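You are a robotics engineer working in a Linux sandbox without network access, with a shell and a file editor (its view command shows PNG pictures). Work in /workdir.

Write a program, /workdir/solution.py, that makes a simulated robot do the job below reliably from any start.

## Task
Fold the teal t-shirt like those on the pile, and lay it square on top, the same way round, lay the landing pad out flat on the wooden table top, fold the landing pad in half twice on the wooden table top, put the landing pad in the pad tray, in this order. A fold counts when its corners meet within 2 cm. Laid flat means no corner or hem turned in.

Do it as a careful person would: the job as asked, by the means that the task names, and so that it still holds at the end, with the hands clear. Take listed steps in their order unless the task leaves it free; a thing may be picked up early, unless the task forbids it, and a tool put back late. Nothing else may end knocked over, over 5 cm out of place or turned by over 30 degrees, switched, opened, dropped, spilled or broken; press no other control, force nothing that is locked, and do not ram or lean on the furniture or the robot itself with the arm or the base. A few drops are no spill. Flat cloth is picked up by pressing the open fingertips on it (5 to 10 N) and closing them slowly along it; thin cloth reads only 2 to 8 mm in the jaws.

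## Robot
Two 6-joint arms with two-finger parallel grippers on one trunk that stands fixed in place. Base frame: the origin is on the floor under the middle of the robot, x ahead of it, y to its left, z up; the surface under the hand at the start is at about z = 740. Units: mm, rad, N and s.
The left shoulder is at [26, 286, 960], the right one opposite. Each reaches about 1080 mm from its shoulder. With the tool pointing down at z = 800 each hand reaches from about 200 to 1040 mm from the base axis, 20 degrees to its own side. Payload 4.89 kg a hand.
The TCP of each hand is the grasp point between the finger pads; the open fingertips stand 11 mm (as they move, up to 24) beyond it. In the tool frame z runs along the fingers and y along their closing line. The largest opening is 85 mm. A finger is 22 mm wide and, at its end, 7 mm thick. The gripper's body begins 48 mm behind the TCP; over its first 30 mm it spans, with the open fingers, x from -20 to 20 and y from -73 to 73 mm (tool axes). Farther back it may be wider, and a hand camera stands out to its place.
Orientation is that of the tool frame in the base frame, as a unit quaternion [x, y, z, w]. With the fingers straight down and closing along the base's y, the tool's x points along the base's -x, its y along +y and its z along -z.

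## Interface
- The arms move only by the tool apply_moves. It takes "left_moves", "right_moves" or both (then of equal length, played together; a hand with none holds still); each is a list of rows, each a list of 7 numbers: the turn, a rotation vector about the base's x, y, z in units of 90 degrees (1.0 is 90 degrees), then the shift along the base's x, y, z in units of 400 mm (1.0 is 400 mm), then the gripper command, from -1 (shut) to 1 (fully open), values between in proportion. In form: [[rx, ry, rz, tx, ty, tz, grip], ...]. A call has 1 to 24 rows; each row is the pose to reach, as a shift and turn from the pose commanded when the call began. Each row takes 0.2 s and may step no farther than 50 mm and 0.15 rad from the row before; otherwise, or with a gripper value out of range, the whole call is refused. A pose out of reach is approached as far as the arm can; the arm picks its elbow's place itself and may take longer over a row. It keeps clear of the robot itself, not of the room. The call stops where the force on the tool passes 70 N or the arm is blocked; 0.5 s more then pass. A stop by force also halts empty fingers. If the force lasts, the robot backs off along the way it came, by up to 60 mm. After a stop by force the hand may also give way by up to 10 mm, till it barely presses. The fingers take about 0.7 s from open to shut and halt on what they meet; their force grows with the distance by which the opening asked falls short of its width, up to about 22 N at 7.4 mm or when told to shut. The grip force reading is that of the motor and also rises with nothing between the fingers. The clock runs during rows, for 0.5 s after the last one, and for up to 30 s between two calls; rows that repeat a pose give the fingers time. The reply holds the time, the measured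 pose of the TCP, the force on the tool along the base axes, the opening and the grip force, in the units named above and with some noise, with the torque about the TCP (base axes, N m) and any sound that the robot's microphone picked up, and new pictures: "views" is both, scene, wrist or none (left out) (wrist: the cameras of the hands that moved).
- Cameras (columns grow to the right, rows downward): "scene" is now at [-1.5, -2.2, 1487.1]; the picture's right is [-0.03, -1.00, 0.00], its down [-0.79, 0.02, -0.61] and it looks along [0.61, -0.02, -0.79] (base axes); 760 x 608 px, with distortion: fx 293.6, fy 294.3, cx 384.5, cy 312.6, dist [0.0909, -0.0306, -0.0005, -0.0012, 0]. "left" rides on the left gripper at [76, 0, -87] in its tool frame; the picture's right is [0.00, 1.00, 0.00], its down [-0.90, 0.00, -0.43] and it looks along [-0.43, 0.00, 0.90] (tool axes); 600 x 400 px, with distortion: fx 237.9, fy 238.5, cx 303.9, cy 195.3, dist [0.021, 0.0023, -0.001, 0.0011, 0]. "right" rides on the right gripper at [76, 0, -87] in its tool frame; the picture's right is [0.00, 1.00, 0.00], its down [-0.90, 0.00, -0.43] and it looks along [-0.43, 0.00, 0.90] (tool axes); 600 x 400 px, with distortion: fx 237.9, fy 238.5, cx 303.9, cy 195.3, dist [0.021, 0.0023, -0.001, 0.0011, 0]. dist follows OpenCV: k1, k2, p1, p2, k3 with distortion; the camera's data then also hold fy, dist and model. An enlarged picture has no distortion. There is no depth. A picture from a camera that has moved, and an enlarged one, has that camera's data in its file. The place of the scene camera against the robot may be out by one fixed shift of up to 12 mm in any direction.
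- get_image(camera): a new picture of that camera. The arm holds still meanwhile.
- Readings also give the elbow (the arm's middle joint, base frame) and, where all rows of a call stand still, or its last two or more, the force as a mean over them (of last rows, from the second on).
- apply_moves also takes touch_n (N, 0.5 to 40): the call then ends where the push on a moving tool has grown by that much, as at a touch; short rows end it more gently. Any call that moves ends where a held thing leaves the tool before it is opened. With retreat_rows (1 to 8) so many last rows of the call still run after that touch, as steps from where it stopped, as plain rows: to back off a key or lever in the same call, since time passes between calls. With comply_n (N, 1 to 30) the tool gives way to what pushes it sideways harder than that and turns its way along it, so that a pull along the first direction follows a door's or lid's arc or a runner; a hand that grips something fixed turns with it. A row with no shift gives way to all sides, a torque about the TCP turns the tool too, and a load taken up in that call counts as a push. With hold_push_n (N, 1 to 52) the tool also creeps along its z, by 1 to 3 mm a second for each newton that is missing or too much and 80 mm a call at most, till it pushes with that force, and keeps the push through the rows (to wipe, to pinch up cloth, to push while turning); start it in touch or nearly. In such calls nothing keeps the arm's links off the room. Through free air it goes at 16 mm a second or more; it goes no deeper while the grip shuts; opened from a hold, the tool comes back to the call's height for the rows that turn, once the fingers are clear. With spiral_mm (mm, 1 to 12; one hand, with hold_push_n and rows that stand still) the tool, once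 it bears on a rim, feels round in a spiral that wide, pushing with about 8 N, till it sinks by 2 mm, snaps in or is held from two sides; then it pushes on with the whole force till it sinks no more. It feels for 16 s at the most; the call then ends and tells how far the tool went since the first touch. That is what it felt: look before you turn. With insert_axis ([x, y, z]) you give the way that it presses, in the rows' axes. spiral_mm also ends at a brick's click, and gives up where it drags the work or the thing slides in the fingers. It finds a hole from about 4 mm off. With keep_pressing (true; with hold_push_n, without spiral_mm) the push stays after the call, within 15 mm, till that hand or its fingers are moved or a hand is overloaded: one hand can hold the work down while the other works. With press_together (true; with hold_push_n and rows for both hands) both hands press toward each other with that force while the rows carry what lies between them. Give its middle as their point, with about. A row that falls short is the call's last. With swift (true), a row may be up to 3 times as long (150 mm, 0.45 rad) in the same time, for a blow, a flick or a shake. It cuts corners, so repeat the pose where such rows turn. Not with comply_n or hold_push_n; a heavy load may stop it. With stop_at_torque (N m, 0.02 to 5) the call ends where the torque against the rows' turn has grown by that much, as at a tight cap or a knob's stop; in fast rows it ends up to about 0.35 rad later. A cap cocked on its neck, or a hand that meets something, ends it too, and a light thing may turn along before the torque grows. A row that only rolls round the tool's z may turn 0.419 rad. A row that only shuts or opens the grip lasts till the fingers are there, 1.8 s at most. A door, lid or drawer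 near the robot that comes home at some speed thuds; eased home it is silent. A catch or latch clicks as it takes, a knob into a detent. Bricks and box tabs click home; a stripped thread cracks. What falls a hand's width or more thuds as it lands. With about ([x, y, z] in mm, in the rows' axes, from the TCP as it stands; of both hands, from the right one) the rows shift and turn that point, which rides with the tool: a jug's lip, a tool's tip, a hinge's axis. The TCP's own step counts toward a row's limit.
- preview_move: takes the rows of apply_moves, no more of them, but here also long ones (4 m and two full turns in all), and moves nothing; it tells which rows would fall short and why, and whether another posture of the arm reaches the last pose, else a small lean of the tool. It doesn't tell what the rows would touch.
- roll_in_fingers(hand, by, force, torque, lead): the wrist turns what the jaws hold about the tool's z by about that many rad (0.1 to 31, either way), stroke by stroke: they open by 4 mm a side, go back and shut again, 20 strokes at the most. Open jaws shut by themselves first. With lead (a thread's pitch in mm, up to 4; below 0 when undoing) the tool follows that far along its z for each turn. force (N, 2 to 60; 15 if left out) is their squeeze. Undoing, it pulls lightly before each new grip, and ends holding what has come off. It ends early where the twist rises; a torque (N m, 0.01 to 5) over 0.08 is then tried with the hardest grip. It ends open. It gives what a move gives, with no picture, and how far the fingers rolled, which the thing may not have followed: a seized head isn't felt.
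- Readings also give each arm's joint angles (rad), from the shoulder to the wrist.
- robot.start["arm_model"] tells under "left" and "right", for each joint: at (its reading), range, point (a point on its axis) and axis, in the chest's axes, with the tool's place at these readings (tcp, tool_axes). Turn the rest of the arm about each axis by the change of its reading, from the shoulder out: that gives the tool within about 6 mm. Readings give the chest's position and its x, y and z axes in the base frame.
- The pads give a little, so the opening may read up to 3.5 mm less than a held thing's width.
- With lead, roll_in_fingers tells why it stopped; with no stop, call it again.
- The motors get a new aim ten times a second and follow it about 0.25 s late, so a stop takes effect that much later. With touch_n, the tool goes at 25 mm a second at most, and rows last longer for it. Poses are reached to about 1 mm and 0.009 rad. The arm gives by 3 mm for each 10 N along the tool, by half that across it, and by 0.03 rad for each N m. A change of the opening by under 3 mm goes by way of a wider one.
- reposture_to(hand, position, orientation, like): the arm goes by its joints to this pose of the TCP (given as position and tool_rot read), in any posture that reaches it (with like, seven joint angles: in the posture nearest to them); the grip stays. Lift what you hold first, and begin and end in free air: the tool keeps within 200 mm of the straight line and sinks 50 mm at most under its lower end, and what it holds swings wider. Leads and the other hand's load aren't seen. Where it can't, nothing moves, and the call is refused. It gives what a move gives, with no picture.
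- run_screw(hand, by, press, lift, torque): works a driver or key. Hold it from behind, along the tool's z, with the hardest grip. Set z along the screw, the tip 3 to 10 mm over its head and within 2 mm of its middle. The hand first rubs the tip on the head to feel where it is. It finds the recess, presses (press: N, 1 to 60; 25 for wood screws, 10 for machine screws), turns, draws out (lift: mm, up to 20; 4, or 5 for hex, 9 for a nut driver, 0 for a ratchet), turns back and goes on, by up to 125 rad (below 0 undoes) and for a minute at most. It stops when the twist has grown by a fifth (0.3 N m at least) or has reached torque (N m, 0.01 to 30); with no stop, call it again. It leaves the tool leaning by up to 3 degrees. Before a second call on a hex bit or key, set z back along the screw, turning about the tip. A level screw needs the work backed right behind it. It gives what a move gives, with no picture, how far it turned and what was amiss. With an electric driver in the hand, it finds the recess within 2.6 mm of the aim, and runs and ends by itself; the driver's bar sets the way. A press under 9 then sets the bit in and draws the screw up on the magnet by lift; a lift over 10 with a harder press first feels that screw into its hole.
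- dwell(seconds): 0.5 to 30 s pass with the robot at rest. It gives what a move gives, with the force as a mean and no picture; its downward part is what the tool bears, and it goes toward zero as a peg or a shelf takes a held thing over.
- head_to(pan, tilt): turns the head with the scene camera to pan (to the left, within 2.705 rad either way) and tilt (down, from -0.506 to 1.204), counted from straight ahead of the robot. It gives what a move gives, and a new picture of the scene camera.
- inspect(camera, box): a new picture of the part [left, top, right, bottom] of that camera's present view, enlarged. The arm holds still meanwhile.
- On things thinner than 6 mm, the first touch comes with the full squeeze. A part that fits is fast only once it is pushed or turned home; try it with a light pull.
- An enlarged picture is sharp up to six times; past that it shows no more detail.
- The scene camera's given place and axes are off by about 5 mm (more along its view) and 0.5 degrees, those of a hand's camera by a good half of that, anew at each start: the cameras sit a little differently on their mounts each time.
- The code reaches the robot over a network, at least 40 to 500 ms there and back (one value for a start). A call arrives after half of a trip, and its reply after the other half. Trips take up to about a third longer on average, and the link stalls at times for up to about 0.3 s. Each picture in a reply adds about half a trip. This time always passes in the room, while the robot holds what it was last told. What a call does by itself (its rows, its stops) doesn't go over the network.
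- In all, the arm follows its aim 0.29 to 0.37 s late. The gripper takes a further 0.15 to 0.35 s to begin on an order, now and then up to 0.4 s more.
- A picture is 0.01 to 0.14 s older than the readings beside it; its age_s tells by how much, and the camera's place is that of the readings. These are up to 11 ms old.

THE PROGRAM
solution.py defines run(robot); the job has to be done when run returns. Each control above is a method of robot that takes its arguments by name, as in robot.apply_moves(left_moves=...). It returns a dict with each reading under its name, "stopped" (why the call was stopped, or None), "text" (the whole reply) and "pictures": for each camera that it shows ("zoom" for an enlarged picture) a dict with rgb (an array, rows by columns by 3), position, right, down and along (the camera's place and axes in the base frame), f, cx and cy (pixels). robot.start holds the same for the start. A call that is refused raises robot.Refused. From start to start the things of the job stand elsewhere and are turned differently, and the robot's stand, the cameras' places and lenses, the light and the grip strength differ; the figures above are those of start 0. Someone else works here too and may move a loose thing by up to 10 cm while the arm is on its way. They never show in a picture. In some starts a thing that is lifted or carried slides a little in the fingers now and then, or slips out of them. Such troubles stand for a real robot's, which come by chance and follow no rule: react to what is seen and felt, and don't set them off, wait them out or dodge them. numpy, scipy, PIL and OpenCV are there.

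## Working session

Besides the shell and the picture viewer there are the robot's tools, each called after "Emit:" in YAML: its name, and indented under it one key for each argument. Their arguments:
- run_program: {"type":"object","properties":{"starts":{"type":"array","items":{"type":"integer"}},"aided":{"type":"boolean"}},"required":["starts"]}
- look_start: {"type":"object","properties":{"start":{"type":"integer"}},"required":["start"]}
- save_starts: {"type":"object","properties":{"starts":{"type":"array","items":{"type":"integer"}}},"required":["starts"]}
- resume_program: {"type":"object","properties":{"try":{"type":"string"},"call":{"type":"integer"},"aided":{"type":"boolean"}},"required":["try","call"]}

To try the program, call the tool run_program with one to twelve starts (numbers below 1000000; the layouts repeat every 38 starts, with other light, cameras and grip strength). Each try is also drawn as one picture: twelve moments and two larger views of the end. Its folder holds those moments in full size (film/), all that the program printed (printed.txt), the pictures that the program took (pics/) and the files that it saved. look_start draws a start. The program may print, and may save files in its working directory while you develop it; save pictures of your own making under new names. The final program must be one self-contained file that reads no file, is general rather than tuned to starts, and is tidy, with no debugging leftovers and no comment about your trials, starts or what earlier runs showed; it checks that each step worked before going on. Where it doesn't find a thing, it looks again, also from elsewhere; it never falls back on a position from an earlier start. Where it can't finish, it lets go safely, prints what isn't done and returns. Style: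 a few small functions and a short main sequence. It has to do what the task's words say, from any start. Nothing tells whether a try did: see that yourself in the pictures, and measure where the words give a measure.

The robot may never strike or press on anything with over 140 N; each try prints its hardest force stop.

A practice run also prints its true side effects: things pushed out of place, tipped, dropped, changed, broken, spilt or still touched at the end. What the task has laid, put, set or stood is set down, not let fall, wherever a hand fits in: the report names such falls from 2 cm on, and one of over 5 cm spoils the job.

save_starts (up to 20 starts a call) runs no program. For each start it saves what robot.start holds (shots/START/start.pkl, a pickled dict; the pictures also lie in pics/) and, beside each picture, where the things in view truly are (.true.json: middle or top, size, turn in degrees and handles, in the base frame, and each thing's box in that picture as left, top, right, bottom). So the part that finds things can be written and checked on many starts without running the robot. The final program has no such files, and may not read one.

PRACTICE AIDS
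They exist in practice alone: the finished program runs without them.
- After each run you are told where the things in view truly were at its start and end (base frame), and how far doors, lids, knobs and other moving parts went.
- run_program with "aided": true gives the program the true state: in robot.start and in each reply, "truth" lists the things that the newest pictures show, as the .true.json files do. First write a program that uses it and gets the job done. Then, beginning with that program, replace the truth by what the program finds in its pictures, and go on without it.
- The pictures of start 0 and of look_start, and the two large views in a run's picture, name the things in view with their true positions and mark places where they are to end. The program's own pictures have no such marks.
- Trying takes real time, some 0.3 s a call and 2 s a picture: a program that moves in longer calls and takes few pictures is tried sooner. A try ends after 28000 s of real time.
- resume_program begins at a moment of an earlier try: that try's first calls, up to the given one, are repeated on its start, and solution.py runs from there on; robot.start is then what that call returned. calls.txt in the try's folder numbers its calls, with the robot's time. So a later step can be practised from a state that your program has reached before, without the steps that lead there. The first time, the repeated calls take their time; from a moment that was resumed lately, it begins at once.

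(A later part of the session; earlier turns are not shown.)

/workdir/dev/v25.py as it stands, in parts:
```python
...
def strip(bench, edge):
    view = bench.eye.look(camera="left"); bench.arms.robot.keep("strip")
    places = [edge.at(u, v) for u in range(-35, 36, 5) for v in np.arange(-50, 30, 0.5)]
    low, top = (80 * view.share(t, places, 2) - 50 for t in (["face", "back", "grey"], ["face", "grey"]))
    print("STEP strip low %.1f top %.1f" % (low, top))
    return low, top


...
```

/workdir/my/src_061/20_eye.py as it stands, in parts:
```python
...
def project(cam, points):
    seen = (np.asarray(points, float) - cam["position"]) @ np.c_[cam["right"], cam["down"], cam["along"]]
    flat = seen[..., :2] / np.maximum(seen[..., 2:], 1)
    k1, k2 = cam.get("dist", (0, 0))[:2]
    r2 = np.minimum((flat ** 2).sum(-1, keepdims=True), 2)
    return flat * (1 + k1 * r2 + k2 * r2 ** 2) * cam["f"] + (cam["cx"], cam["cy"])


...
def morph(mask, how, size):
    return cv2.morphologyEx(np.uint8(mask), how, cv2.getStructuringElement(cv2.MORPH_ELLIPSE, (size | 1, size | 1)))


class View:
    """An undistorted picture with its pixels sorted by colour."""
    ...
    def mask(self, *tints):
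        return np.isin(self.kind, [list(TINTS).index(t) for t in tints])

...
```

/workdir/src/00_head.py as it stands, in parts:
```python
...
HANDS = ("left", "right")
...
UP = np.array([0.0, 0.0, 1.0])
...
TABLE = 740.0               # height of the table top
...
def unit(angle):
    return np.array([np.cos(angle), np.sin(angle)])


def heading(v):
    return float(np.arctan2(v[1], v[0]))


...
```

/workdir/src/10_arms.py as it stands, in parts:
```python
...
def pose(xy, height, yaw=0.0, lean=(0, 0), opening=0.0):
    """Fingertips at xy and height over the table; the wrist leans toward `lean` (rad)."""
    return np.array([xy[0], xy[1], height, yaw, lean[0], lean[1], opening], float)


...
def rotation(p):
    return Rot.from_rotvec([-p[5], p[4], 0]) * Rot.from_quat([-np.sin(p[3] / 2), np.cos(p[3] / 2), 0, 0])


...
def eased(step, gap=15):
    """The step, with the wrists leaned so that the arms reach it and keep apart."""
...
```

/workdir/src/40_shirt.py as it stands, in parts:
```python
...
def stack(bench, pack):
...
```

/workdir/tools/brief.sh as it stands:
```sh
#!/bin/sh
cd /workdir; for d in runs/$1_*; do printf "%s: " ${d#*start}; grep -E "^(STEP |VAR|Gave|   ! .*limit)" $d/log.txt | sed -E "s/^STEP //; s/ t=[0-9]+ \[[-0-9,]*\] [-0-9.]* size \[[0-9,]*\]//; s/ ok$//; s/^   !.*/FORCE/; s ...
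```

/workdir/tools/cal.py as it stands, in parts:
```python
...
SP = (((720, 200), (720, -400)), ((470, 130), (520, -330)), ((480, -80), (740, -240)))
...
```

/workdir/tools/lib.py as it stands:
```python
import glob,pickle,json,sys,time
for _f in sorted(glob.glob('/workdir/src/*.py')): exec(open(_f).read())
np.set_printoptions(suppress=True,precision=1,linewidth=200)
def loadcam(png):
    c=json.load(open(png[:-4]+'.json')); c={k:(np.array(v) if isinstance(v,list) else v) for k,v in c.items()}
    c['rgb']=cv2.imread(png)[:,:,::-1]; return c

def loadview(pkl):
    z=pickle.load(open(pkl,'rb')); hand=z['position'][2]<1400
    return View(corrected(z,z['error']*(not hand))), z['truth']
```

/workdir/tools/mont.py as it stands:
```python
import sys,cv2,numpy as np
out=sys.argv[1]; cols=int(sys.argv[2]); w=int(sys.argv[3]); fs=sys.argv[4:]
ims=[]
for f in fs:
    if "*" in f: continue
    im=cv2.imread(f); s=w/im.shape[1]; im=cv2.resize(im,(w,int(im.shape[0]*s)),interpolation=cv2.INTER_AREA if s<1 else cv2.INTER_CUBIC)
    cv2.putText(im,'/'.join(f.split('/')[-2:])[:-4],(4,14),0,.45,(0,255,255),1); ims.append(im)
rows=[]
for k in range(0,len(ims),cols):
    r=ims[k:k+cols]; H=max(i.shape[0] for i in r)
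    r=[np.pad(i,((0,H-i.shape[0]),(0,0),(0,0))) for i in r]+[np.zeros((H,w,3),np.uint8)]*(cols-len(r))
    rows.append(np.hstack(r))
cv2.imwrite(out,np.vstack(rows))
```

View /workdir/my/m.png

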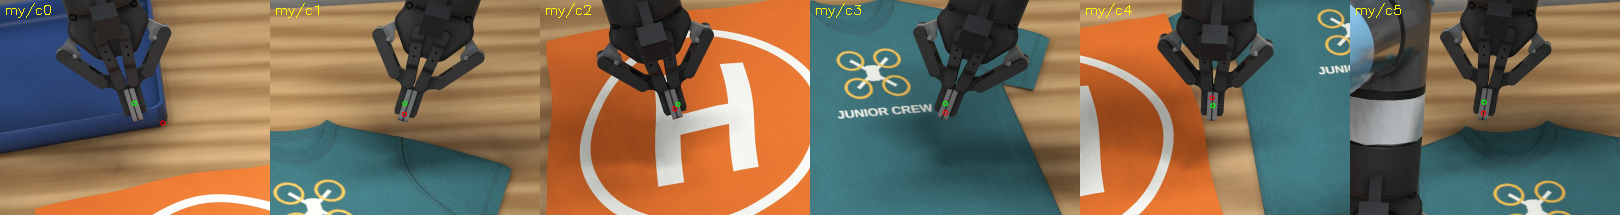

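```bash
cd /workdir && python3 tools/mont.py my/m.png 5 330 runs/080_start182/0[5-9]*.png runs/080_start189/0[1-4]*.png runs/080_start183/0[5-9]*.png runs/080_start183/10*.png; sed -n '/BEGIN lay_flat/,/STEP fold_again/p' runs/080_start182/log.txt | grep -vE "^BEGIN" | tail -32 | cut -c1-140; echo; sed -n '/BEGIN fold_across/,/STEP stack/p' runs/080_start189/log.txt | grep -v TRUE | cut -c1-170
```

```text
       #115 t=202 w=960 l [742,-58,932] F[-1,0,1] o37.6 g0 r [485,-295,934] F[0,1,0] o37.0 g0
       #116 t=206 w=962 l [795,-242,826] F[1,0,0] o47.4 g0 r [467,-180,829] F[0,0,-1] o48.3 g0
       #118 t=208 w=965 l [798,-244,765] F[2,0,8] o48.0 g1 r [465,-186,763] F[0,-1,3] o48.3 g0
   hold #119 t=214 w=981 l [798,-244,768] F[1,2,8] o4.6 g6 r [465,-186,766] F[-2,-2,8] o2.5 g26
    TRUE land [[[476,-15,741],[420,-347,741],[791,-413,741],[846,-84,741]],None,759,0.91]
       #120 t=215 w=984 l [798,-244,768] F[2,2,7] o4.6 g7 r [465,-186,766] F[0,0,1] o2.5 g26
       #121 t=217 w=989 l [799,-240,819] F[2,0,0] o2.3 g25 r [468,-183,822] F[1,0,-1] o2.5 g26
    TRUE land [[[469,-30,741],[421,-328,741],[792,-397,741],[839,-94,741]],None,815,0.83]
       #122 t=219 w=992 l [803,-241,820] F[0,0,0] o2.3 g26 r [462,-184,824] F[1,0,-1] o2.5 g26
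    TRUE land [[[469,-34,741],[422,-328,741],[792,-393,741],[837,-98,741]],None,817,0.81]
       #123 t=220 w=995 l [805,-240,823] F[-4,0,0] o2.3 g26 r [462,-182,824] F[4,0,0] o2.5 g26
    TRUE land [[[469,-34,741],[424,-321,741],[792,-387,741],[837,-100,741]],None,818,0.79]
       #124 t=226 w=1010 l [506,197,974] F[-3,-4,0] o2.3 g26 r [262,-62,972] F[3,4,-1] o2.5 g26
    TRUE land [[[262,-85,778],[280,-85,783],[516,194,788],[493,203,787]],None,968,0.1]
       #125 t=228 w=1013 l [508,196,971] F[-3,-5,-1] o2.3 g26 r [263,-64,972] F[3,4,0] o2.5 g25
    TRUE land [[[252,-80,779],[278,-86,784],[507,197,784],[483,206,784]],None,967,0.1]
       #126 t=232 w=1024 l [683,50,770] F[-3,-5,0] o2.3 g25 r [453,-222,770] F[2,5,1] o2.5 g26
    TRUE land [[[301,-123,742],[323,-128,741],[561,162,741],[540,164,744]],None,766,0.5]
       #127 t=234 w=1029 l [683,51,769] F[-1,1,1] o2.3 g26 r [453,-222,770] F[0,1,0] o26.3 g0
    TRUE land [[[306,-123,742],[327,-128,741],[561,164,741],[542,167,743]],None,772,0.51]
       #128 t=235 w=1031 l [683,50,769] F[0,1,2] o2.3 g25 r [470,-239,803] F[0,0,0] o26.3 g0
       #129 t=239 w=1039 l [683,50,769] F[0,1,2] o2.3 g26 r [560,-679,1066] F[0,0,0] o0.0 g22
STEP fold_once t=239 [500,-30] 0.87 size [380,190] pairs [-10,-19] [10,16] max 22 top 32 open 0.51 ok
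       #131 t=245 w=1058 l [429,10,806] F[0,1,0] o2.3 g26 r [560,-680,1064] F[0,0,0] o0.0 g21
    TRUE land [[[306,-123,742],[327,-128,741],[499,152,756],[503,149,757]],None,803,0.37]
       #132 t=249 w=1071 l [450,-235,786] F[0,-1,1] o2.3 g25 r [559,-680,1064] F[0,0,0] o0.0 g21
    TRUE land [[[306,-124,741],[327,-128,741],[331,-102,744],[337,-93,744]],None,783,0.26]
       #133 t=251 w=1073 l [450,-236,786] F[0,0,0] o26.4 g0 r [559,-680,1064] F[0,0,0] o0.0 g21
       #134 t=252 w=1076 l [465,-248,820] F[0,-1,0] o26.4 g0 r [559,-680,1064] F[0,0,-1] o0.0 g21
       #135 t=258 w=1081 l [549,503,1052] F[0,-1,1] o0.0 g21 r [561,-680,1064] F[0,0,-1] o0.0 g21
       #136 t=259 w=1082 l [563,578,1065] F[0,0,1] o0.0 g21 r [560,-681,1063] F[0,0,0] o0.0 g21
STEP fold_again t=259 [439,-117] 0.85 size [190,205] up [[-11,-18],[33,-16],[22,-14]] max 44 top 29 open 0.26 ok

BEGIN fold_across #42
       #45 t=69 w=362 l [674,-247,838] F[1,0,1] o48.3 g0 r [609,-364,836] F[0,-1,0] o63.8 g0
       #47 t=71 w=370 l [673,-246,768] F[0,0,1] o48.3 g0 r [607,-363,768] F[0,0,0] o48.4 g0
   hold #48 t=74 w=400 l [673,-247,769] F[2,0,8] o7.2 g15 r [608,-362,768] F[-1,0,9] o5.8 g13
       #49 t=75 w=419 l [673,-247,770] F[2,0,6] o6.7 g16 r [608,-362,768] F[0,0,6] o5.8 g12
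       #50 t=77 w=454 l [672,-246,820] F[0,0,0] o6.4 g15 r [606,-363,821] F[0,0,-1] o5.1 g22
       #51 t=81 w=541 l [783,-284,987] F[0,-1,0] o5.1 g22 r [796,-426,992] F[1,0,0] o5.1 g22
       #52 t=86 w=641 l [532,-302,784] F[0,0,0] o5.1 g22 r [536,-436,784] F[0,0,-1] o5.0 g21
       #53 t=87 w=664 l [532,-302,784] F[0,0,0] o25.8 g0 r [536,-436,784] F[0,0,0] o26.2 g0
       #54 t=89 w=674 l [510,-295,816] F[0,0,0] o25.8 g0 r [514,-444,817] F[0,1,-1] o26.2 g0
       #55 t=94 w=687 l [553,419,1037] F[-1,-1,0] o0.0 g18 r [554,-636,1036] F[0,0,0] o0.0 g16
       #56 t=96 w=690 l [560,580,1064] F[0,0,0] o0.0 g18 r [561,-680,1065] F[0,0,0] o0.0 g16
STEP fold_across t=96 [638,-364] 0.02 size [226,205] corners [[95,47],[71,-30],[66,-25],[59,-48]] neck [105,14] top 44 open 0.27 ok
BEGIN stack #58
       #61 t=98 w=700 l [560,580,1064] F[0,0,0] o0.0 g18 r [547,-651,1054] F[0,1,0] o85.1 g0
       #63 t=100 w=703 l [560,580,1064] F[0,0,0] o0.0 g18 r [613,-703,1053] F[0,0,1] o85.1 g0
       #65 t=103 w=709 l [560,580,1064] F[0,0,-1] o0.0 g18 r [640,-457,836] F[0,0,0] o64.0 g0
       #67 t=104 w=718 l [560,580,1064] F[0,0,1] o0.0 g18 r [639,-460,767] F[-2,-2,5] o65.7 g2
   hold #68 t=107 w=759 l [560,580,1064] F[0,-1,0] o0.0 g18 r [639,-428,769] F[0,0,5] o4.4 g22
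       #69 t=109 w=779 l [560,580,1064] F[0,0,0] o0.0 g18 r [639,-428,769] F[-1,0,3] o4.4 g22
       #70 t=111 w=802 l [560,580,1064] F[0,0,0] o0.0 g18 r [587,-483,863] F[1,0,0] o3.9 g22
       #72 t=116 w=849 l [560,580,1064] F[-1,0,1] o0.0 g18 r [597,-763,826] F[0,0,0] o3.9 g22
       #73 t=118 w=861 l [560,580,1064] F[0,1,0] o0.0 g18 r [597,-763,825] F[0,0,0] o30.1 g0
       #74 t=119 w=868 l [560,580,1064] F[0,0,0] o0.0 g18 r [597,-762,866] F[0,0,0] o30.1 g0
       #75 t=121 w=870 l [561,581,1064] F[0,1,1] o0.0 g18 r [559,-680,1065] F[0,0,1] o0.1 g16
       #76 t=123 w=871 l [560,580,1064] F[0,0,1] o0.0 g18 r [548,-650,1054] F[0,0,0] o85.4 g0
       #78 t=124 w=874 l [560,580,1064] F[0,0,0] o0.0 g18 r [608,-653,1054] F[0,-1,1] o85.4 g0
STEP stack t=124 [601,-646] -0.26 size [223,290] corners [[-42,174],[21,130],[62,-44],[50,82]] neck [101,-1] top 77 open 0.36 pile [9,-59] FAIL the shirt is not square on
```

View /workdir/my/m.png

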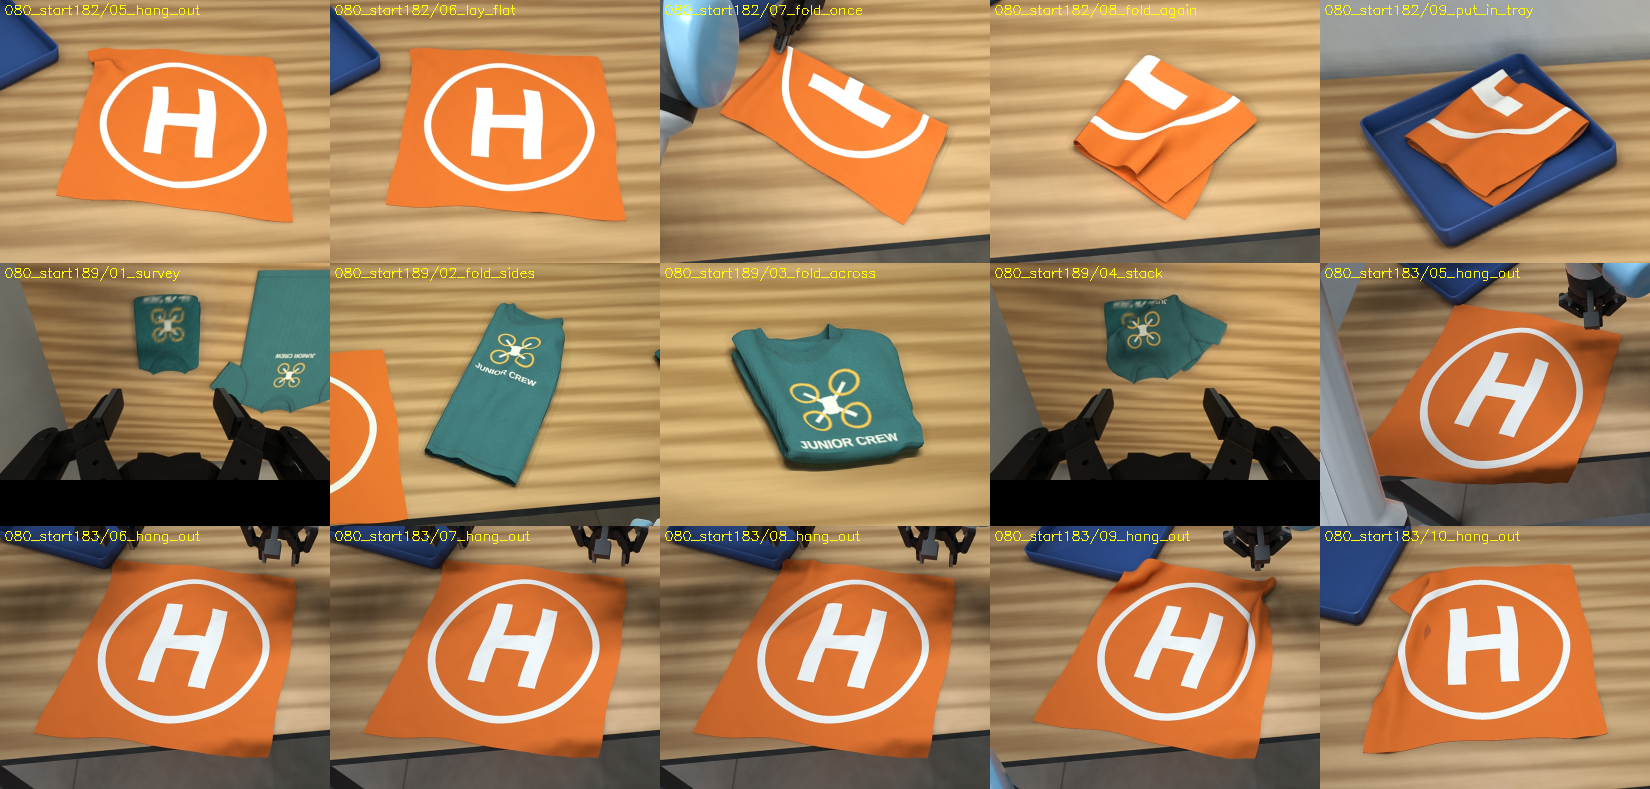

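```bash
cd /workdir && for d in runs/080_* runs/065_*; do printf "%s " ${d#runs/}; sed -n '/BEGIN fold_across/,/STEP stack/p' $d/log.txt | python3 -c "
import sys,re
L=[l for l in sys.stdin if 'TRUE' not in l]
i=[k for k,l in enumerate(L) if 'BEGIN stack' in l][0]
h=[k for k,l in enumerate(L) if 'hold #' in l and k>i][0]
print(re.sub(r' (neck|corners).* top',' top',L[i-1][21:].strip())[:50], '|', *[re.sub(r'\[\d+,-?\d+,','[',l.split(' r ')[1].strip()) for l in L[h-1:h+1]], *[l.split(' r ')[1].split()[2] for l in L[h+1:h+4]], '|', *re.findall(r'(-?\d\.\d\d size \S+)', [l for l in L if 'STEP stack' in l][0]))"; done; sed -n '/BEGIN lay_flat/,/STEP lay_flat/p' runs/080_start183/log.txt | head -50 | cut -c1-150
```

```text
080_start152 [615,-361] 0.14 size [223,204] top 41 open 0.28 ok | [767] F[-1,-2,6] o65.1 g2 [770] F[6] o3.7 g17 o3.8 o3.8 o3.8 | -0.09 size [217,193]
080_start153 [618,-371] 0.03 size [223,200] top 38 open 0.27 ok | [766] F[-1,-4,10] o65.4 g4 [771] F[8] o6.9 g22 o6.8 o6.2 o6.2 | -0.07 size [213,189]
080_start157 [594,-342] 0.17 size [214,201] top 35 open 0.28 ok | [766] F[-1,-4,6] o66.0 g2 [770] F[6] o7.4 g10 o7.4 o6.5 o6.5 | 0.00 size [201,182]
080_start158 6 [534,-71] 0.04 size [222,198] top 34 open 0.28 o | [766] F[-2,-5,9] o66.6 g4 [769] F[-2,-1,8] o6.6 g11 o6.6 o6.0 o6.0 | 0.04 size [212,196]
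080_start163 2 [620,-349] 0.00 size [232,205] top 38 open 0.28  | [766] F[-1,-4,8] o65.2 g3 [772] F[9] o4.4 g41 o4.4 o4.4 o4.4 | 0.01 size [213,191]
080_start166 [568,-137] 0.04 size [224,182] top 35 open 0.27 ok | [767] F[-1,-2,7] o64.8 g2 [772] F[-1,-3,6] o6.5 g9 o6.5 o5.8 o6.5 | -0.03 size [205,188]
080_start167 4 [598,-199] 0.08 size [228,189] top 38 open 0.27  | [766] F[-2,-5,9] o65.6 g4 [771] F[-2,-1,10] o7.0 g22 o6.4 o6.0 o6.4 | -0.01 size [216,189]
080_start175 [607,-311] 0.17 size [224,202] top 41 open 0.28 ok | [767] F[-1,-2,6] o64.2 g2 [770] F[-1,0,8] o5.5 g26 o5.5 o5.4 o5.4 | 0.09 size [211,187]
080_start182 0 [620,-362] 0.03 size [220,180] top 36 open 0.25  | [767] F[-3,-2,6] o64.9 g3 [771] F[-2,-2,7] o8.6 g15 o7.8 o7.2 o7.7 | 0.01 size [209,174]
080_start183 [592,-169] 0.04 size [217,199] top 36 open 0.29 ok | [767] F[-1,-3,8] o64.9 g3 [770] F[4] o6.5 g20 o6.5 o6.0 o6.0 | 0.00 size [216,199]
080_start188 4 [636,-311] 0.09 size [219,204] top 37 open 0.29  | [766] F[-3,-3,6] o65.4 g2 [770] F[6] o6.6 g6 o6.6 o6.6 o6.6 | 0.08 size [215,199]
080_start189 [638,-364] 0.02 size [226,205] top 44 open 0.27 ok | [767] F[-2,-2,5] o65.7 g2 [769] F[5] o4.4 g22 o4.4 o3.9 o3.9 | -0.26 size [223,290]
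065_start1026 8 [615,-364] 0.17 size [216,206]  ok | [767] F[-1,-2,6] o64.8 g2 [770] F[4] o8.4 g30 o8.4 o7.8 o7.7 | 0.01 size [212,198]
065_start1027 [595,-377] 0.20 size [222,198]  ok | [767] F[-1,-2,6] o65.4 g2 [770] F[-1,2,7] o7.6 g11 o7.6 o6.6 o6.6 | -0.03 size [207,188]
065_start1031 [632,-316] -0.00 size [239,195]  ok | [766] F[-2,-4,8] o64.9 g3 [772] F[9] o8.1 g18 o7.5 o7.4 o7.4 | -0.08 size [204,182]
065_start1035 5 [598,-200] 0.06 size [219,185]  ok | [768] F[-1,0,4] o64.7 g0 [771] F[6] o6.1 g20 o6.1 o5.6 o5.6 | -0.03 size [214,185]
065_start1038 [613,-227] 0.09 size [233,196]  ok | [766] F[-1,-2,7] o65.4 g3 [770] F[-1,2,7] o6.2 g13 o6.2 o4.8 o5.0 | -0.07 size [213,188]
065_start1041 [608,-231] 0.11 size [221,186]  ok | [766] F[-2,-4,7] o65.4 g2 [771] F[-1,3,6] o8.1 g25 o8.1 o7.7 o7.7 | 0.04 size [210,183]
065_start1046 [605,-209] 0.06 size [226,184]  ok | [766] F[-3,-6,11] o65.5 g4 [770] F[6] o7.5 g14 o7.5 o6.9 o6.9 | -0.00 size [214,183]
065_start1048 [636,-317] 0.01 size [224,208]  ok | [766] F[-1,-3,8] o66.3 g2 [771] F[-1,1,6] o7.4 g20 o7.4 o6.7 o6.7 | 0.09 size [209,192]
065_start1054 [606,-229] 0.03 size [223,194]  ok | [766] F[8] o66.2 g3 [771] F[7] o8.9 g6 o8.9 o8.0 o8.0 | 0.03 size [209,186]
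065_start1056 1 [595,-355] 0.20 size [221,201]  ok | [766] F[-3,-3,8] o65.1 g3 [769] F[-1,1,6] o7.0 g26 o7.0 o6.6 o6.6 | 0.08 size [213,193]
065_start1059 5 [586,-165] 0.03 size [236,196]  ok | [766] F[-3,-3,7] o65.6 g3 [771] F[6] o7.2 g15 o7.2 o6.7 o6.7 | -0.05 size [218,192]
065_start1063 9 [636,-363] 0.05 size [225,206]  ok | [766] F[-2,-4,9] o66.2 g3 [771] F[8] o5.9 g23 o5.9 o5.9 o5.9 | 0.03 size [205,188]
BEGIN lay_flat #77
       #78 t=128 w=866 l [559,580,1064] F[1,-1,0] o0.0 g27 r [562,-679,1064] F[0,0,0] o0.0 g31
BEGIN hang_out #82
       #85 t=136 w=881 l [764,341,836] F[0,0,0] o0.0 g27 r [519,41,831] F[0,0,1] o0.0 g30
       #87 t=137 w=885 l [765,338,769] F[0,0,0] o0.0 g27 r [519,41,767] F[0,0,1] o0.0 g30
   hold #88 t=141 w=897 l [765,339,768] F[-2,-2,12] o0.0 g28 r [574,-74,765] F[-1,10,12] o0.0 g30
    TRUE land [[[318,352,741],[254,-21,705],[601,-98,741],[669,282,745]],None,746,0.99]
       #89 t=142 w=900 l [764,340,814] F[1,0,0] o0.0 g27 r [574,-77,811] F[1,0,0] o0.0 g31
    TRUE land [[[319,351,741],[257,-21,703],[599,-104,741],[678,262,746]],None,746,1]
STEP hang_out t=142 [489,-591] 0.00 size [216,199] sides [370,377,352,374] diag [534,507] turn -0.2 top 6 open 1.00 FAIL the pad's corners were not fr
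hang_out: the pad's corners were not free
BEGIN hang_out #89
       #90 t=147 w=903 l [560,578,1064] F[0,0,0] o0.0 g27 r [558,-678,1063] F[0,0,0] o0.0 g31
       #93 t=152 w=910 l [656,229,831] F[0,0,0] o48.6 g0 r [586,-71,831] F[0,-1,0] o48.3 g0
       #95 t=154 w=913 l [662,231,782] F[3,8,29] o54.5 g11 r [586,-70,763] F[0,1,1] o48.3 g0
    TRUE land [[[319,351,741],[256,-21,703],[599,-104,741],[680,251,746]],None,747,1]
STEP hang_out t=154 [489,-591] 0.00 size [216,199] sides [375,377,353,364] diag [534,504] turn -0.3 top 7 open 1.00 FAIL an arm was held up
hang_out: an arm was held up
BEGIN hang_out #95
       #96 t=159 w=919 l [558,577,1044] F[1,0,0] o0.2 g30 r [558,-680,1065] F[0,0,-1] o0.0 g28
    TRUE land [[[319,351,741],[256,-21,703],[599,-104,741],[663,238,763]],None,763,0.99]
STEP hang_out t=159 [489,-591] 0.00 size [216,199] sides [362,377,353,348] diag [534,482] turn -0.3 top 23 open 0.99 FAIL an arm was held up
hang_out: an arm was held up
BEGIN hang_out #96
       #97 t=160 w=921 l [558,580,1063] F[1,0,0] o0.2 g31 r [561,-680,1063] F[0,1,0] o0.0 g28
       #100 t=165 w=926 l [653,208,832] F[0,0,1] o48.4 g0 r [585,-68,831] F[0,0,0] o48.6 g0
       #102 t=167 w=930 l [654,208,767] F[-2,1,13] o52.1 g4 r [586,-71,763] F[1,0,1] o48.6 g0
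    TRUE land [[[320,351,741],[256,-21,703],[598,-104,741],[654,211,773]],None,775,0.98]
   hold #103 t=170 w=937 l [648,186,771] F[2,0,8] o33.1 g20 r [592,-48,766] F[0,-1,5] o2.8 g6
    TRUE land [[[325,349,741],[254,-24,709],[609,-68,741],[635,191,776]],None,780,0.91]
       #104 t=172 w=940 l [648,185,772] F[2,2,7] o33.1 g20 r [592,-48,766] F[0,-1,2] o2.8 g6
       #105 t=174 w=944 l [647,186,822] F[0,0,0] o32.8 g19 r [591,-48,823] F[0,0,0] o2.8 g6
    TRUE land [[[324,347,741],[251,-27,721],[609,-61,786],[633,191,827]],None,830,0.88]
       #106 t=175 w=947 l [649,191,824] F[0,1,0] o32.8 g19 r [590,-54,824] F[0,0,0] o2.8 g7
    TRUE land [[[328,345,741],[251,-29,723],[608,-67,787],[635,197,828]],None,832,0.89]
       #107 t=177 w=951 l [651,198,824] F[0,0,0] o32.8 g18 r [588,-60,824] F[-1,0,-1] o2.8 g7
    TRUE land [[[331,344,741],[252,-29,723],[607,-73,787],[637,203,829]],None,832,0.9]
       #108 t=178 w=956 l [654,203,823] F[-1,0,-1] o32.8 g18 r [587,-65,823] F[0,1,0] o2.8 g7
    TRUE land [[[333,343,741],[252,-29,722],[605,-78,786],[638,209,828]],None,831,0.91]
       #109 t=180 w=962 l [654,210,823] F[0,-3,-1] o32.8 g18 r [585,-71,825] F[0,0,0] o2.8 g7
    TRUE land [[[337,341,741],[253,-30,720],[603,-84,787],[638,215,830]],None,835,0.9]
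   ! call 110 stopped in row 4 (left hand): the held thing left the tool; the commanded pose is now the measured one
       #110 t=182 w=968 l [656,216,825] F[1,-1,-1] o0.0 g31 r [583,-78,823] F[0,0,0] o2.8 g7
    TRUE land [[[346,339,741],[254,-30,717],[601,-92,786],[673,204,768]],None,817,0.92]
       #111 t=184 w=971 l [656,215,824] F[0,0,0] o0.0 g30 r [584,-77,824] F[0,0,0] o2.8 g6
STEP hang_out t=184 [489,-591] 0.00 size [216,199] sides [355,380,352,305] diag [501,480] turn -0.4 top 78 open 0.92 FAIL the cloth slipped out
hang_out: the cloth slipped out
       #112 t=185 w=973 l [654,208,824] F[0,0,0] o0.0 g31 r [587,-70,824] F[-1,0,0] o2.8 g7
    TRUE land [[[345,339,741],[252,-31,720],[604,-85,787],[673,204,767]],None,818,0.92]
       #113 t=188 w=980 l [654,207,779] F[1,0,0] o0.0 g30 r [587,-70,780] F[1,0,3] o2.8 g6
```

```bash
cd /workdir && tools/brief.sh 078 | sed -E 's/^([0-9]+):.*f1/\1 f1/'; python3 tools/mont.py my/m.png 6 270 runs/080_*/03_fold_across.png runs/080_*/04_stack.png
```

```text
76: VAR 8 0.4 0;H 0.94;H 0.95;H 0.95;H 0.97;H 0.97;H 0.96 !budget;flat 0.96 !budget;Gave up budget;
78 f1 [-12,-12] [8,8] 17 z25;f2 (-12,-12 -5,-5 -16,-2) 17 z24;apart 13;TRAY (-14,-2 -7,1 -1,-1) 14 z32;apart 16;
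79 f1 [-17,-1] [11,12] 17 z28;f2 (-17,-1 -2,6 -12,9) 17 z22;apart 12;TRAY (-15,4 -1,9 -3,14) 16 z27;apart 17;
80 f1 [-16,-1] [8,4] 16 z27;f2 (-17,-1 -5,7 -17,7) 19 z27;apart 9;TRAY (-16,5 -6,10 -6,8) 16 z27;apart 12;
83 f1 [-15,-2] [12,7] 15 z27;f2 (-15,-1 1,9 -10,11) 18 z25;apart 16;TRAY (-14,2 1,9 -3,14) 17 z29;apart 19;
84 f1 [-13,-2] [10,3] 14 z27;f2 (-13,-1 2,7 -11,9) 17 z25;apart 1;TRAY (-15,1 1,10 -5,12) 18 z29;apart 17;
85 f1 [-14,-4] [9,8] 15 z27;f2 (-14,-4 -2,3 -10,6) 15 z23;apart 13;TRAY (-14,-2 -1,7 -3,10) 17 z29;apart 19;
86 f1 [-11,-13] [8,8] 17 z26;f2 (-12,-12 -3,-5 -12,-3) 17 z25;apart 10;TRAY (-12,-2 -2,2 0,8) 16 z29;apart 18;
88 f1 [-15,-3] [9,6] 16 z30;f2 (-15,-2 -7,9 -17,10) 20 z23;apart 14;TRAY (-14,5 0,16 3,12) 18 z35;apart 20;
89 f1 [-13,-5] [9,6] 14 z29;f2 (-14,-4 -6,7 -16,9) 19 z23;apart 15;TRAY (-9,-1 0,9 1,11) 16 z29;apart 19;
92 f1 [-13,-10] [7,6] 16 z24;f2 (-13,-9 -4,0 -11,1) 16 z26;apart 14;TRAY (-11,-1 0,4 1,7) 15 z32;apart 18;
98 f1 [-14,-8] [15,1] 17 z27;f2 (-15,-7 0,6 -13,6) 20 z21;apart 15;TRAY (-13,-2 1,10 -3,12) 18 z28;apart 21;
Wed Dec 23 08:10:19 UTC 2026
```

View /workdir/my/m.png

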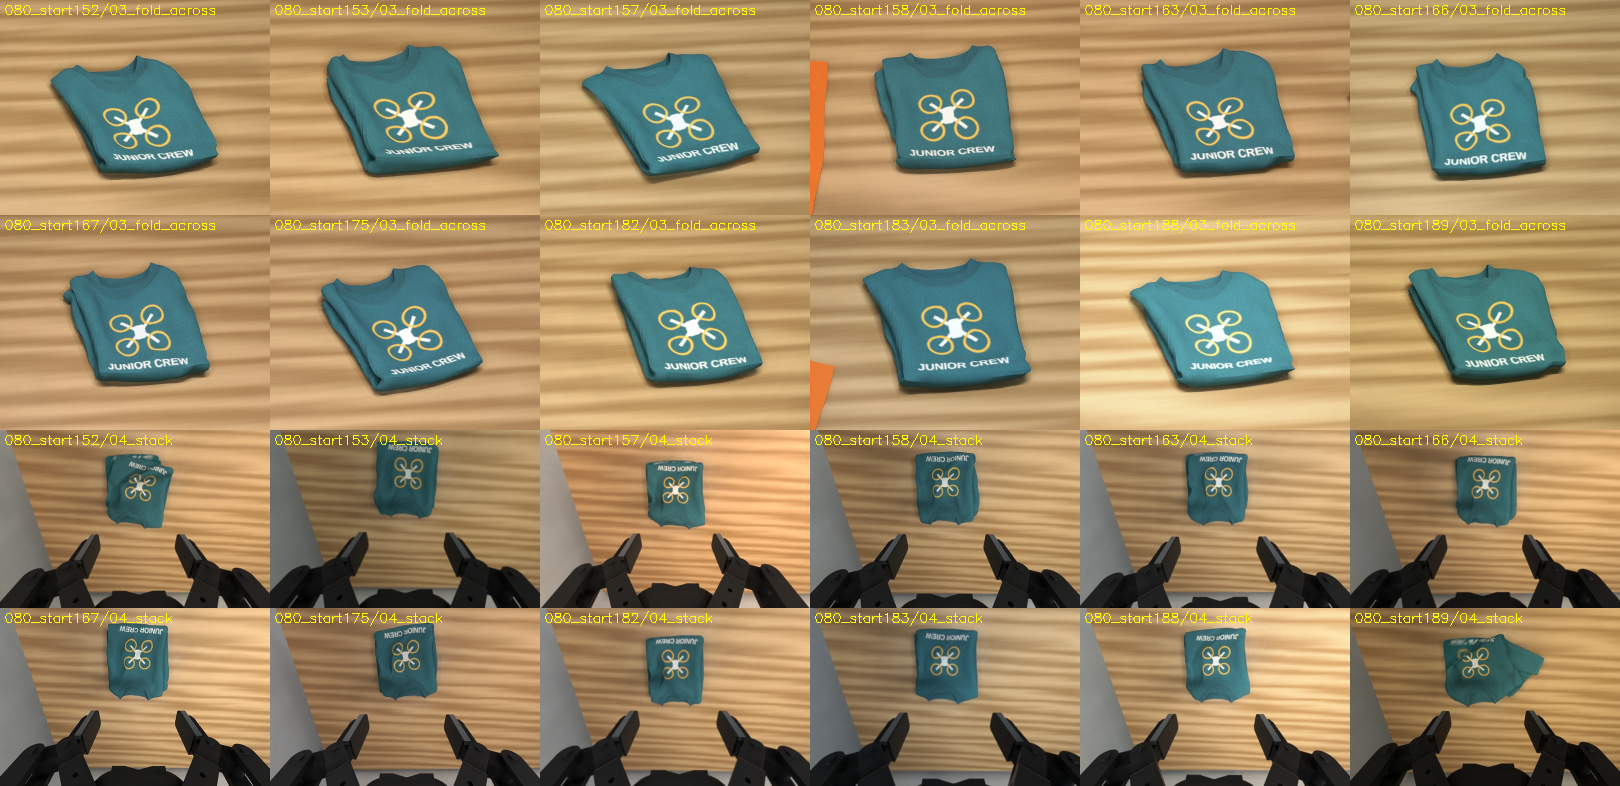

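```bash
cd /workdir && cat > tools/best.py <<'EOF'
import re, glob, sys, numpy as np, json
D = []
for a in sys.argv[1:]:
    run, du, dv = a.split(":")
    for f in sorted(glob.glob("runs/%s_*/log.txt" % run)):
        t = open(f).read()
        m = [re.findall(r"STEP %s .* up (\S+) " % s, t) for s in ("fold_again", "put_in_tray")]
        if all(m):
            x = np.array([json.loads(k[-1]) for k in m], float); x[:, 1:] += (float(du), float(dv)); D.append(x)
D = np.array(D); print(len(D), "median", np.median(D, 0).tolist())
for dv in range(-6, 7, 2):
    row = []
    for du in range(-8, 5, 2):
        x = np.concatenate([0 * D[:, :, :1], D], 2); x[:, :, 2:] += (du, dv)
        s = np.sqrt(((x[:, :, :, None] - x[:, :, None]) ** 2).sum(-1) + 9).max((1, 2, 3))
        row.append("%.2f" % (1 / (1 + np.exp((s - 20) / 0.8))).mean())
    print("dv %+d" % dv, *row)
print("du    ", *["%+4d" % d for d in range(-8, 5, 2)])
EOF
python3 tools/best.py 078:0:-3.5 080:0:0; python3 tools/best.py 080:0:0
cat > /tmp/c.py <<'EOF'
__name__ = "x"; exec(open('/workdir/tools/cal.py').read())
from multiprocessing import Pool
def det(view, p, rise, size, side, close):
    end = p[:3] + TABLE * UP + rotation(p).apply([11, 0, -7])
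    at, back = project(view.cam, [end, end - rotation(p).apply(UP)])
    steps = np.array([at - back, (at - back)[::-1] * (-1, 1)])
    light = view.logs.max(-1)
    pixels = np.stack(np.indices(light.shape)[::-1], -1)
    ahead, aside = np.moveaxis((pixels - at) @ np.linalg.inv(steps), -1, 0)
    near = (np.abs(aside) < side) & (np.abs(ahead + 10) < 45)
    dark = (light < np.percentile(light[near], 3) + rise) & ~view.mask("teal", "blue")
    if close: dark = dark & (np.ptp(view.logs - np.median(view.logs[near & dark], 0), axis=-1) < close)
    dark = near & (morph(dark, cv2.MORPH_OPEN, size) > 0)
    lab, n = ndimage.label(dark)
    if close: dark = lab == np.argmax(np.bincount(lab[dark]))
    last = np.percentile(ahead[dark], 99.5)
    middle = np.percentile(aside[dark & (ahead > last - 10)], [3, 97]).mean()
    return last, middle
VARS = [(0.4, 7, 45, 0), (0.4, 7, 45, 9), (0.6, 5, 45, 0.25), (0.6, 7, 45, 0.25), (0.8, 7, 45, 0.25), (1.3, 7, 45, 0.2)]
out = []
for d in sorted(glob.glob('runs/080_*') + glob.glob('runs/065_*') + glob.glob('runs/054_*')):
    pics = sorted(glob.glob(d + '/pics/0[01]*_zoom.png'))[:6]
    P = [p for spots in SP for p in eased({h: pose(xy, 90, heading(xy), 0.45 * unit(heading(xy))) for h, xy in zip(HANDS, spots)}).values()]
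    V = [View(loadcam(f)) for f in pics]
    out.append([[det(v, p, *a) for v, p in zip(V, P)] for a in VARS])
out = np.array(out); np.save('/tmp/c.npy', out)
for i, a in enumerate(VARS):
    o = out[:, i]; dev = np.linalg.norm(o - np.median(o, 1, keepdims=True), axis=-1)
    print(a, "outliers", (dev > 10).sum(), (dev > 7).sum(), "shift", np.median(o - out[:, 0], (0, 1)), "med dev %.2f" % np.median(dev))
EOF
time python3 /tmp/c.py
```

```text
21 median [[[-13.0, -7.0], [-2.0, -2.0], [-11.0, 1.0]], [[-14.0, -1.0], [0.0, 3.5], [0.0, 6.5]]]
dv -6 0.29 0.50 0.66 0.78 0.77 0.70 0.57
dv -4 0.35 0.55 0.69 0.81 0.80 0.70 0.57
dv -2 0.38 0.58 0.70 0.81 0.80 0.69 0.55
dv +0 0.38 0.58 0.70 0.79 0.77 0.66 0.53
dv +2 0.36 0.56 0.68 0.74 0.73 0.61 0.49
dv +4 0.33 0.50 0.65 0.66 0.64 0.55 0.42
dv +6 0.29 0.42 0.56 0.56 0.52 0.46 0.31
du       -8   -6   -4   -2   +0   +2   +4
10 median [[[-13.0, -10.0], [0.0, -2.0], [-9.5, 0.5]], [[-13.0, -3.5], [1.5, 1.5], [2.5, 3.5]]]
dv -6 0.29 0.51 0.68 0.73 0.59 0.45 0.40
dv -4 0.39 0.59 0.71 0.75 0.61 0.45 0.40
dv -2 0.46 0.62 0.71 0.74 0.60 0.44 0.40
dv +0 0.49 0.62 0.71 0.72 0.57 0.43 0.40
dv +2 0.49 0.61 0.69 0.66 0.52 0.42 0.39
dv +4 0.48 0.58 0.66 0.57 0.47 0.40 0.36
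dv +6 0.45 0.53 0.57 0.47 0.41 0.37 0.30
du       -8   -6   -4   -2   +0   +2   +4Traceback (most recent call last):
  File "/tmp/c.py", line 25, in <module>
    out.append([[det(v, p, *a) for v, p in zip(V, P)] for a in VARS])
                 ~~~^^^^^^^^^^
  File "/tmp/c.py", line 15, in det
    if close: dark = lab == np.argmax(np.bincount(lab[dark]))
                            ~~~~~~~~~^^^^^^^^^^^^^^^^^^^^^^^^
    return _wrapfunc(a, 'argmax', axis=axis, out=out, **kwds)
    return bound(*args, **kwds)
ValueError: attempt to get argmax of an empty sequence

real	0m11.347s
user	0m11.258s
sys	0m0.260s
```

```bash
cd /workdir && sed -i 's/    lab, n = ndimage.label(dark)/    lab, n = ndimage.label(dark)\n    if not n: return 99, 99/' /tmp/c.py && time python3 /tmp/c.py
```

```text
(0.4, 7, 45, 0) outliers 26 35 shift [0. 0.] med dev 3.08
(0.4, 7, 45, 9) outliers 104 125 shift [-0.9  0. ] med dev 9.38
(0.6, 5, 45, 0.25) outliers 19 39 shift [-0.1  0. ] med dev 3.34
(0.6, 7, 45, 0.25) outliers 20 42 shift [-0.2  0. ] med dev 3.30
(0.8, 7, 45, 0.25) outliers 4 15 shift [-0.1  0. ] med dev 2.75
(1.3, 7, 45, 0.2) outliers 75 96 shift [ 6.3 -0. ] med dev 6.22
real	1m45.761s
user	1m43.780s
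sys	0m1.989s
```

```bash
cd /workdir && sed -n '/^def swing/,/^def put_in_tray/p' $(ls -d runs/066_* | head -1)/solution.py; python3 tools/mont.py my/m.png 4 400 runs/080_*/*fold_again.png runs/080_start182/*fold_once.png runs/080_start153/*fold_once.png
```

```text
def swing(frame, half, turn):
    """The left hand on its way round the middle of the first fold."""
    height = np.interp(turn, (0, 0.35, 2.6, np.pi), (11, 45, 45, 24))
    lean = np.interp(turn, (0, 0.5), (0.6, -0.5))
    spoke = Frame(frame.at(-75 - 15 * np.sin(turn)), frame.angle + QUARTER - turn)
    return {"left": pose(spoke.at(np.sqrt(half ** 2 - height ** 2)), height, spoke.angle, lean * spoke.axes[1]),
            "right": parked("right")}


def fold_once(bench):
    """Lifts the pad by its middle and lays it down doubled; the left hand keeps hold of its end of the fold."""
    outline = bench.find("pad", 2)
    flat = Frame.fitted(outline, 0)
    left, right = flat.edges(outline, 0)
    bench.take("pad", flat.at(-5, left - 17), flat.at(1, right + 17), turns=(QUARTER, QUARTER))
    laid = bench.lay("pad", Frame((570, -90), -1.15, (PAD_SIDE / 2, PAD_SIDE)), DOUBLED,
                     lambda frame: [swing(frame, 175, turn) for turn in (1, 2, 3)])
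    require(bench.arms.holding(HANDS), "the cloth slipped out")
    bench.arms.let_go(26, ["right"])
    bench.arms.go({"right": moved(bench.arms.at("right"), 100 * UP)}, {"right": parked("right")})
    return laid


def fold_again(bench, laid):
    """Leads the held end of the fold round to the other end, which rolls one half over onto the other.

    Returns the frame at the corners of the resting half, with u toward the new fold.
    """
    half = laid.local(bench.arms.at("left")[:2])[1]
    doubled = bench.eye.look(laid.rim()).outlines(COLOURS["pad"], 3)
    require(doubled, "the pad is not where it was laid")
    stack = Frame(farthest(doubled[0], laid.angle - QUARTER / 2), laid.angle + QUARTER)
    turn = np.pi - 0.05
    bench.arms.go(*(swing(laid, half, part * turn) for part in np.linspace(0, 1, 19)[1:]), pace=20)
    for _ in range(3):
        seen = bench.eye.look(Frame(stack.centre, 0, (160, 160)).rim()).outlines(COLOURS["pad"], 3, 2000)
        require(seen, "the pad is not where it was laid")
        short = OVER + stack.local(farthest(seen[0], stack.angle - 1.5 * QUARTER))[0]
        LOG(bench, stack, "%.0f:%s" % (np.degrees(turn), I(stack.local(farthest(seen[0], stack.angle - 1.5 * QUARTER)))))
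        if short < 3:
            break
        turn += min(short, 10) / half
        bench.arms.go(swing(laid, half, turn), pace=15)
    if PUSH: bench.arms.go(swing(laid, half - PUSH, turn), pace=15)
    bench.arms.let_go(26)
    pack = Frame.fitted(bench.find("pad", 10), laid.angle)
    require(np.abs(pack.size - PAD_SIDE / 2).max() < 28, "the folds came out askew")
    return stack


def even_corners(bench, stack):
    """Rolls the second fold's loop on under the shut fingers till the top layer no longer overhangs the corners."""
    def free_ends():
        outline = bench.find("pad", 3)
        return [stack.local(farthest(outline, stack.angle + side * 1.5 * QUARTER))[0] for side in (-1, 1)]
    top, at_rest = free_ends()
    dragged = 0
    for height in (13, 12, 10, 9):
        if dragged - top < 7:
            break
        start = pose(stack.at(150 + dragged, 22), height, stack.angle - QUARTER)
        stroke = np.r_[(min(dragged - top + 1, 20), 3) @ stack.axes, 0]
        bench.approach("pad", {"left": start})
        bench.arms.go(*({"left": moved(start, part * stroke)} for part in (0, 0, 0.5, 1, 1, 1)),
                      {"left": moved(start, stroke + 50 * UP)}, pace=12)
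        top, dragged = np.subtract(free_ends(), (0, at_rest))
    require(dragged - top < MEET, "the corners do not meet")


def fold_pad(bench, first):
    if not next(first, False):
        attempt(3, shake_out, bench)
    attempt(4, lay_flat, bench)
    stack = fold_again(bench, attempt(3, fold_once, bench))
    even_corners(bench, stack)
    return stack.angle


def put_in_tray(bench, angle):
```

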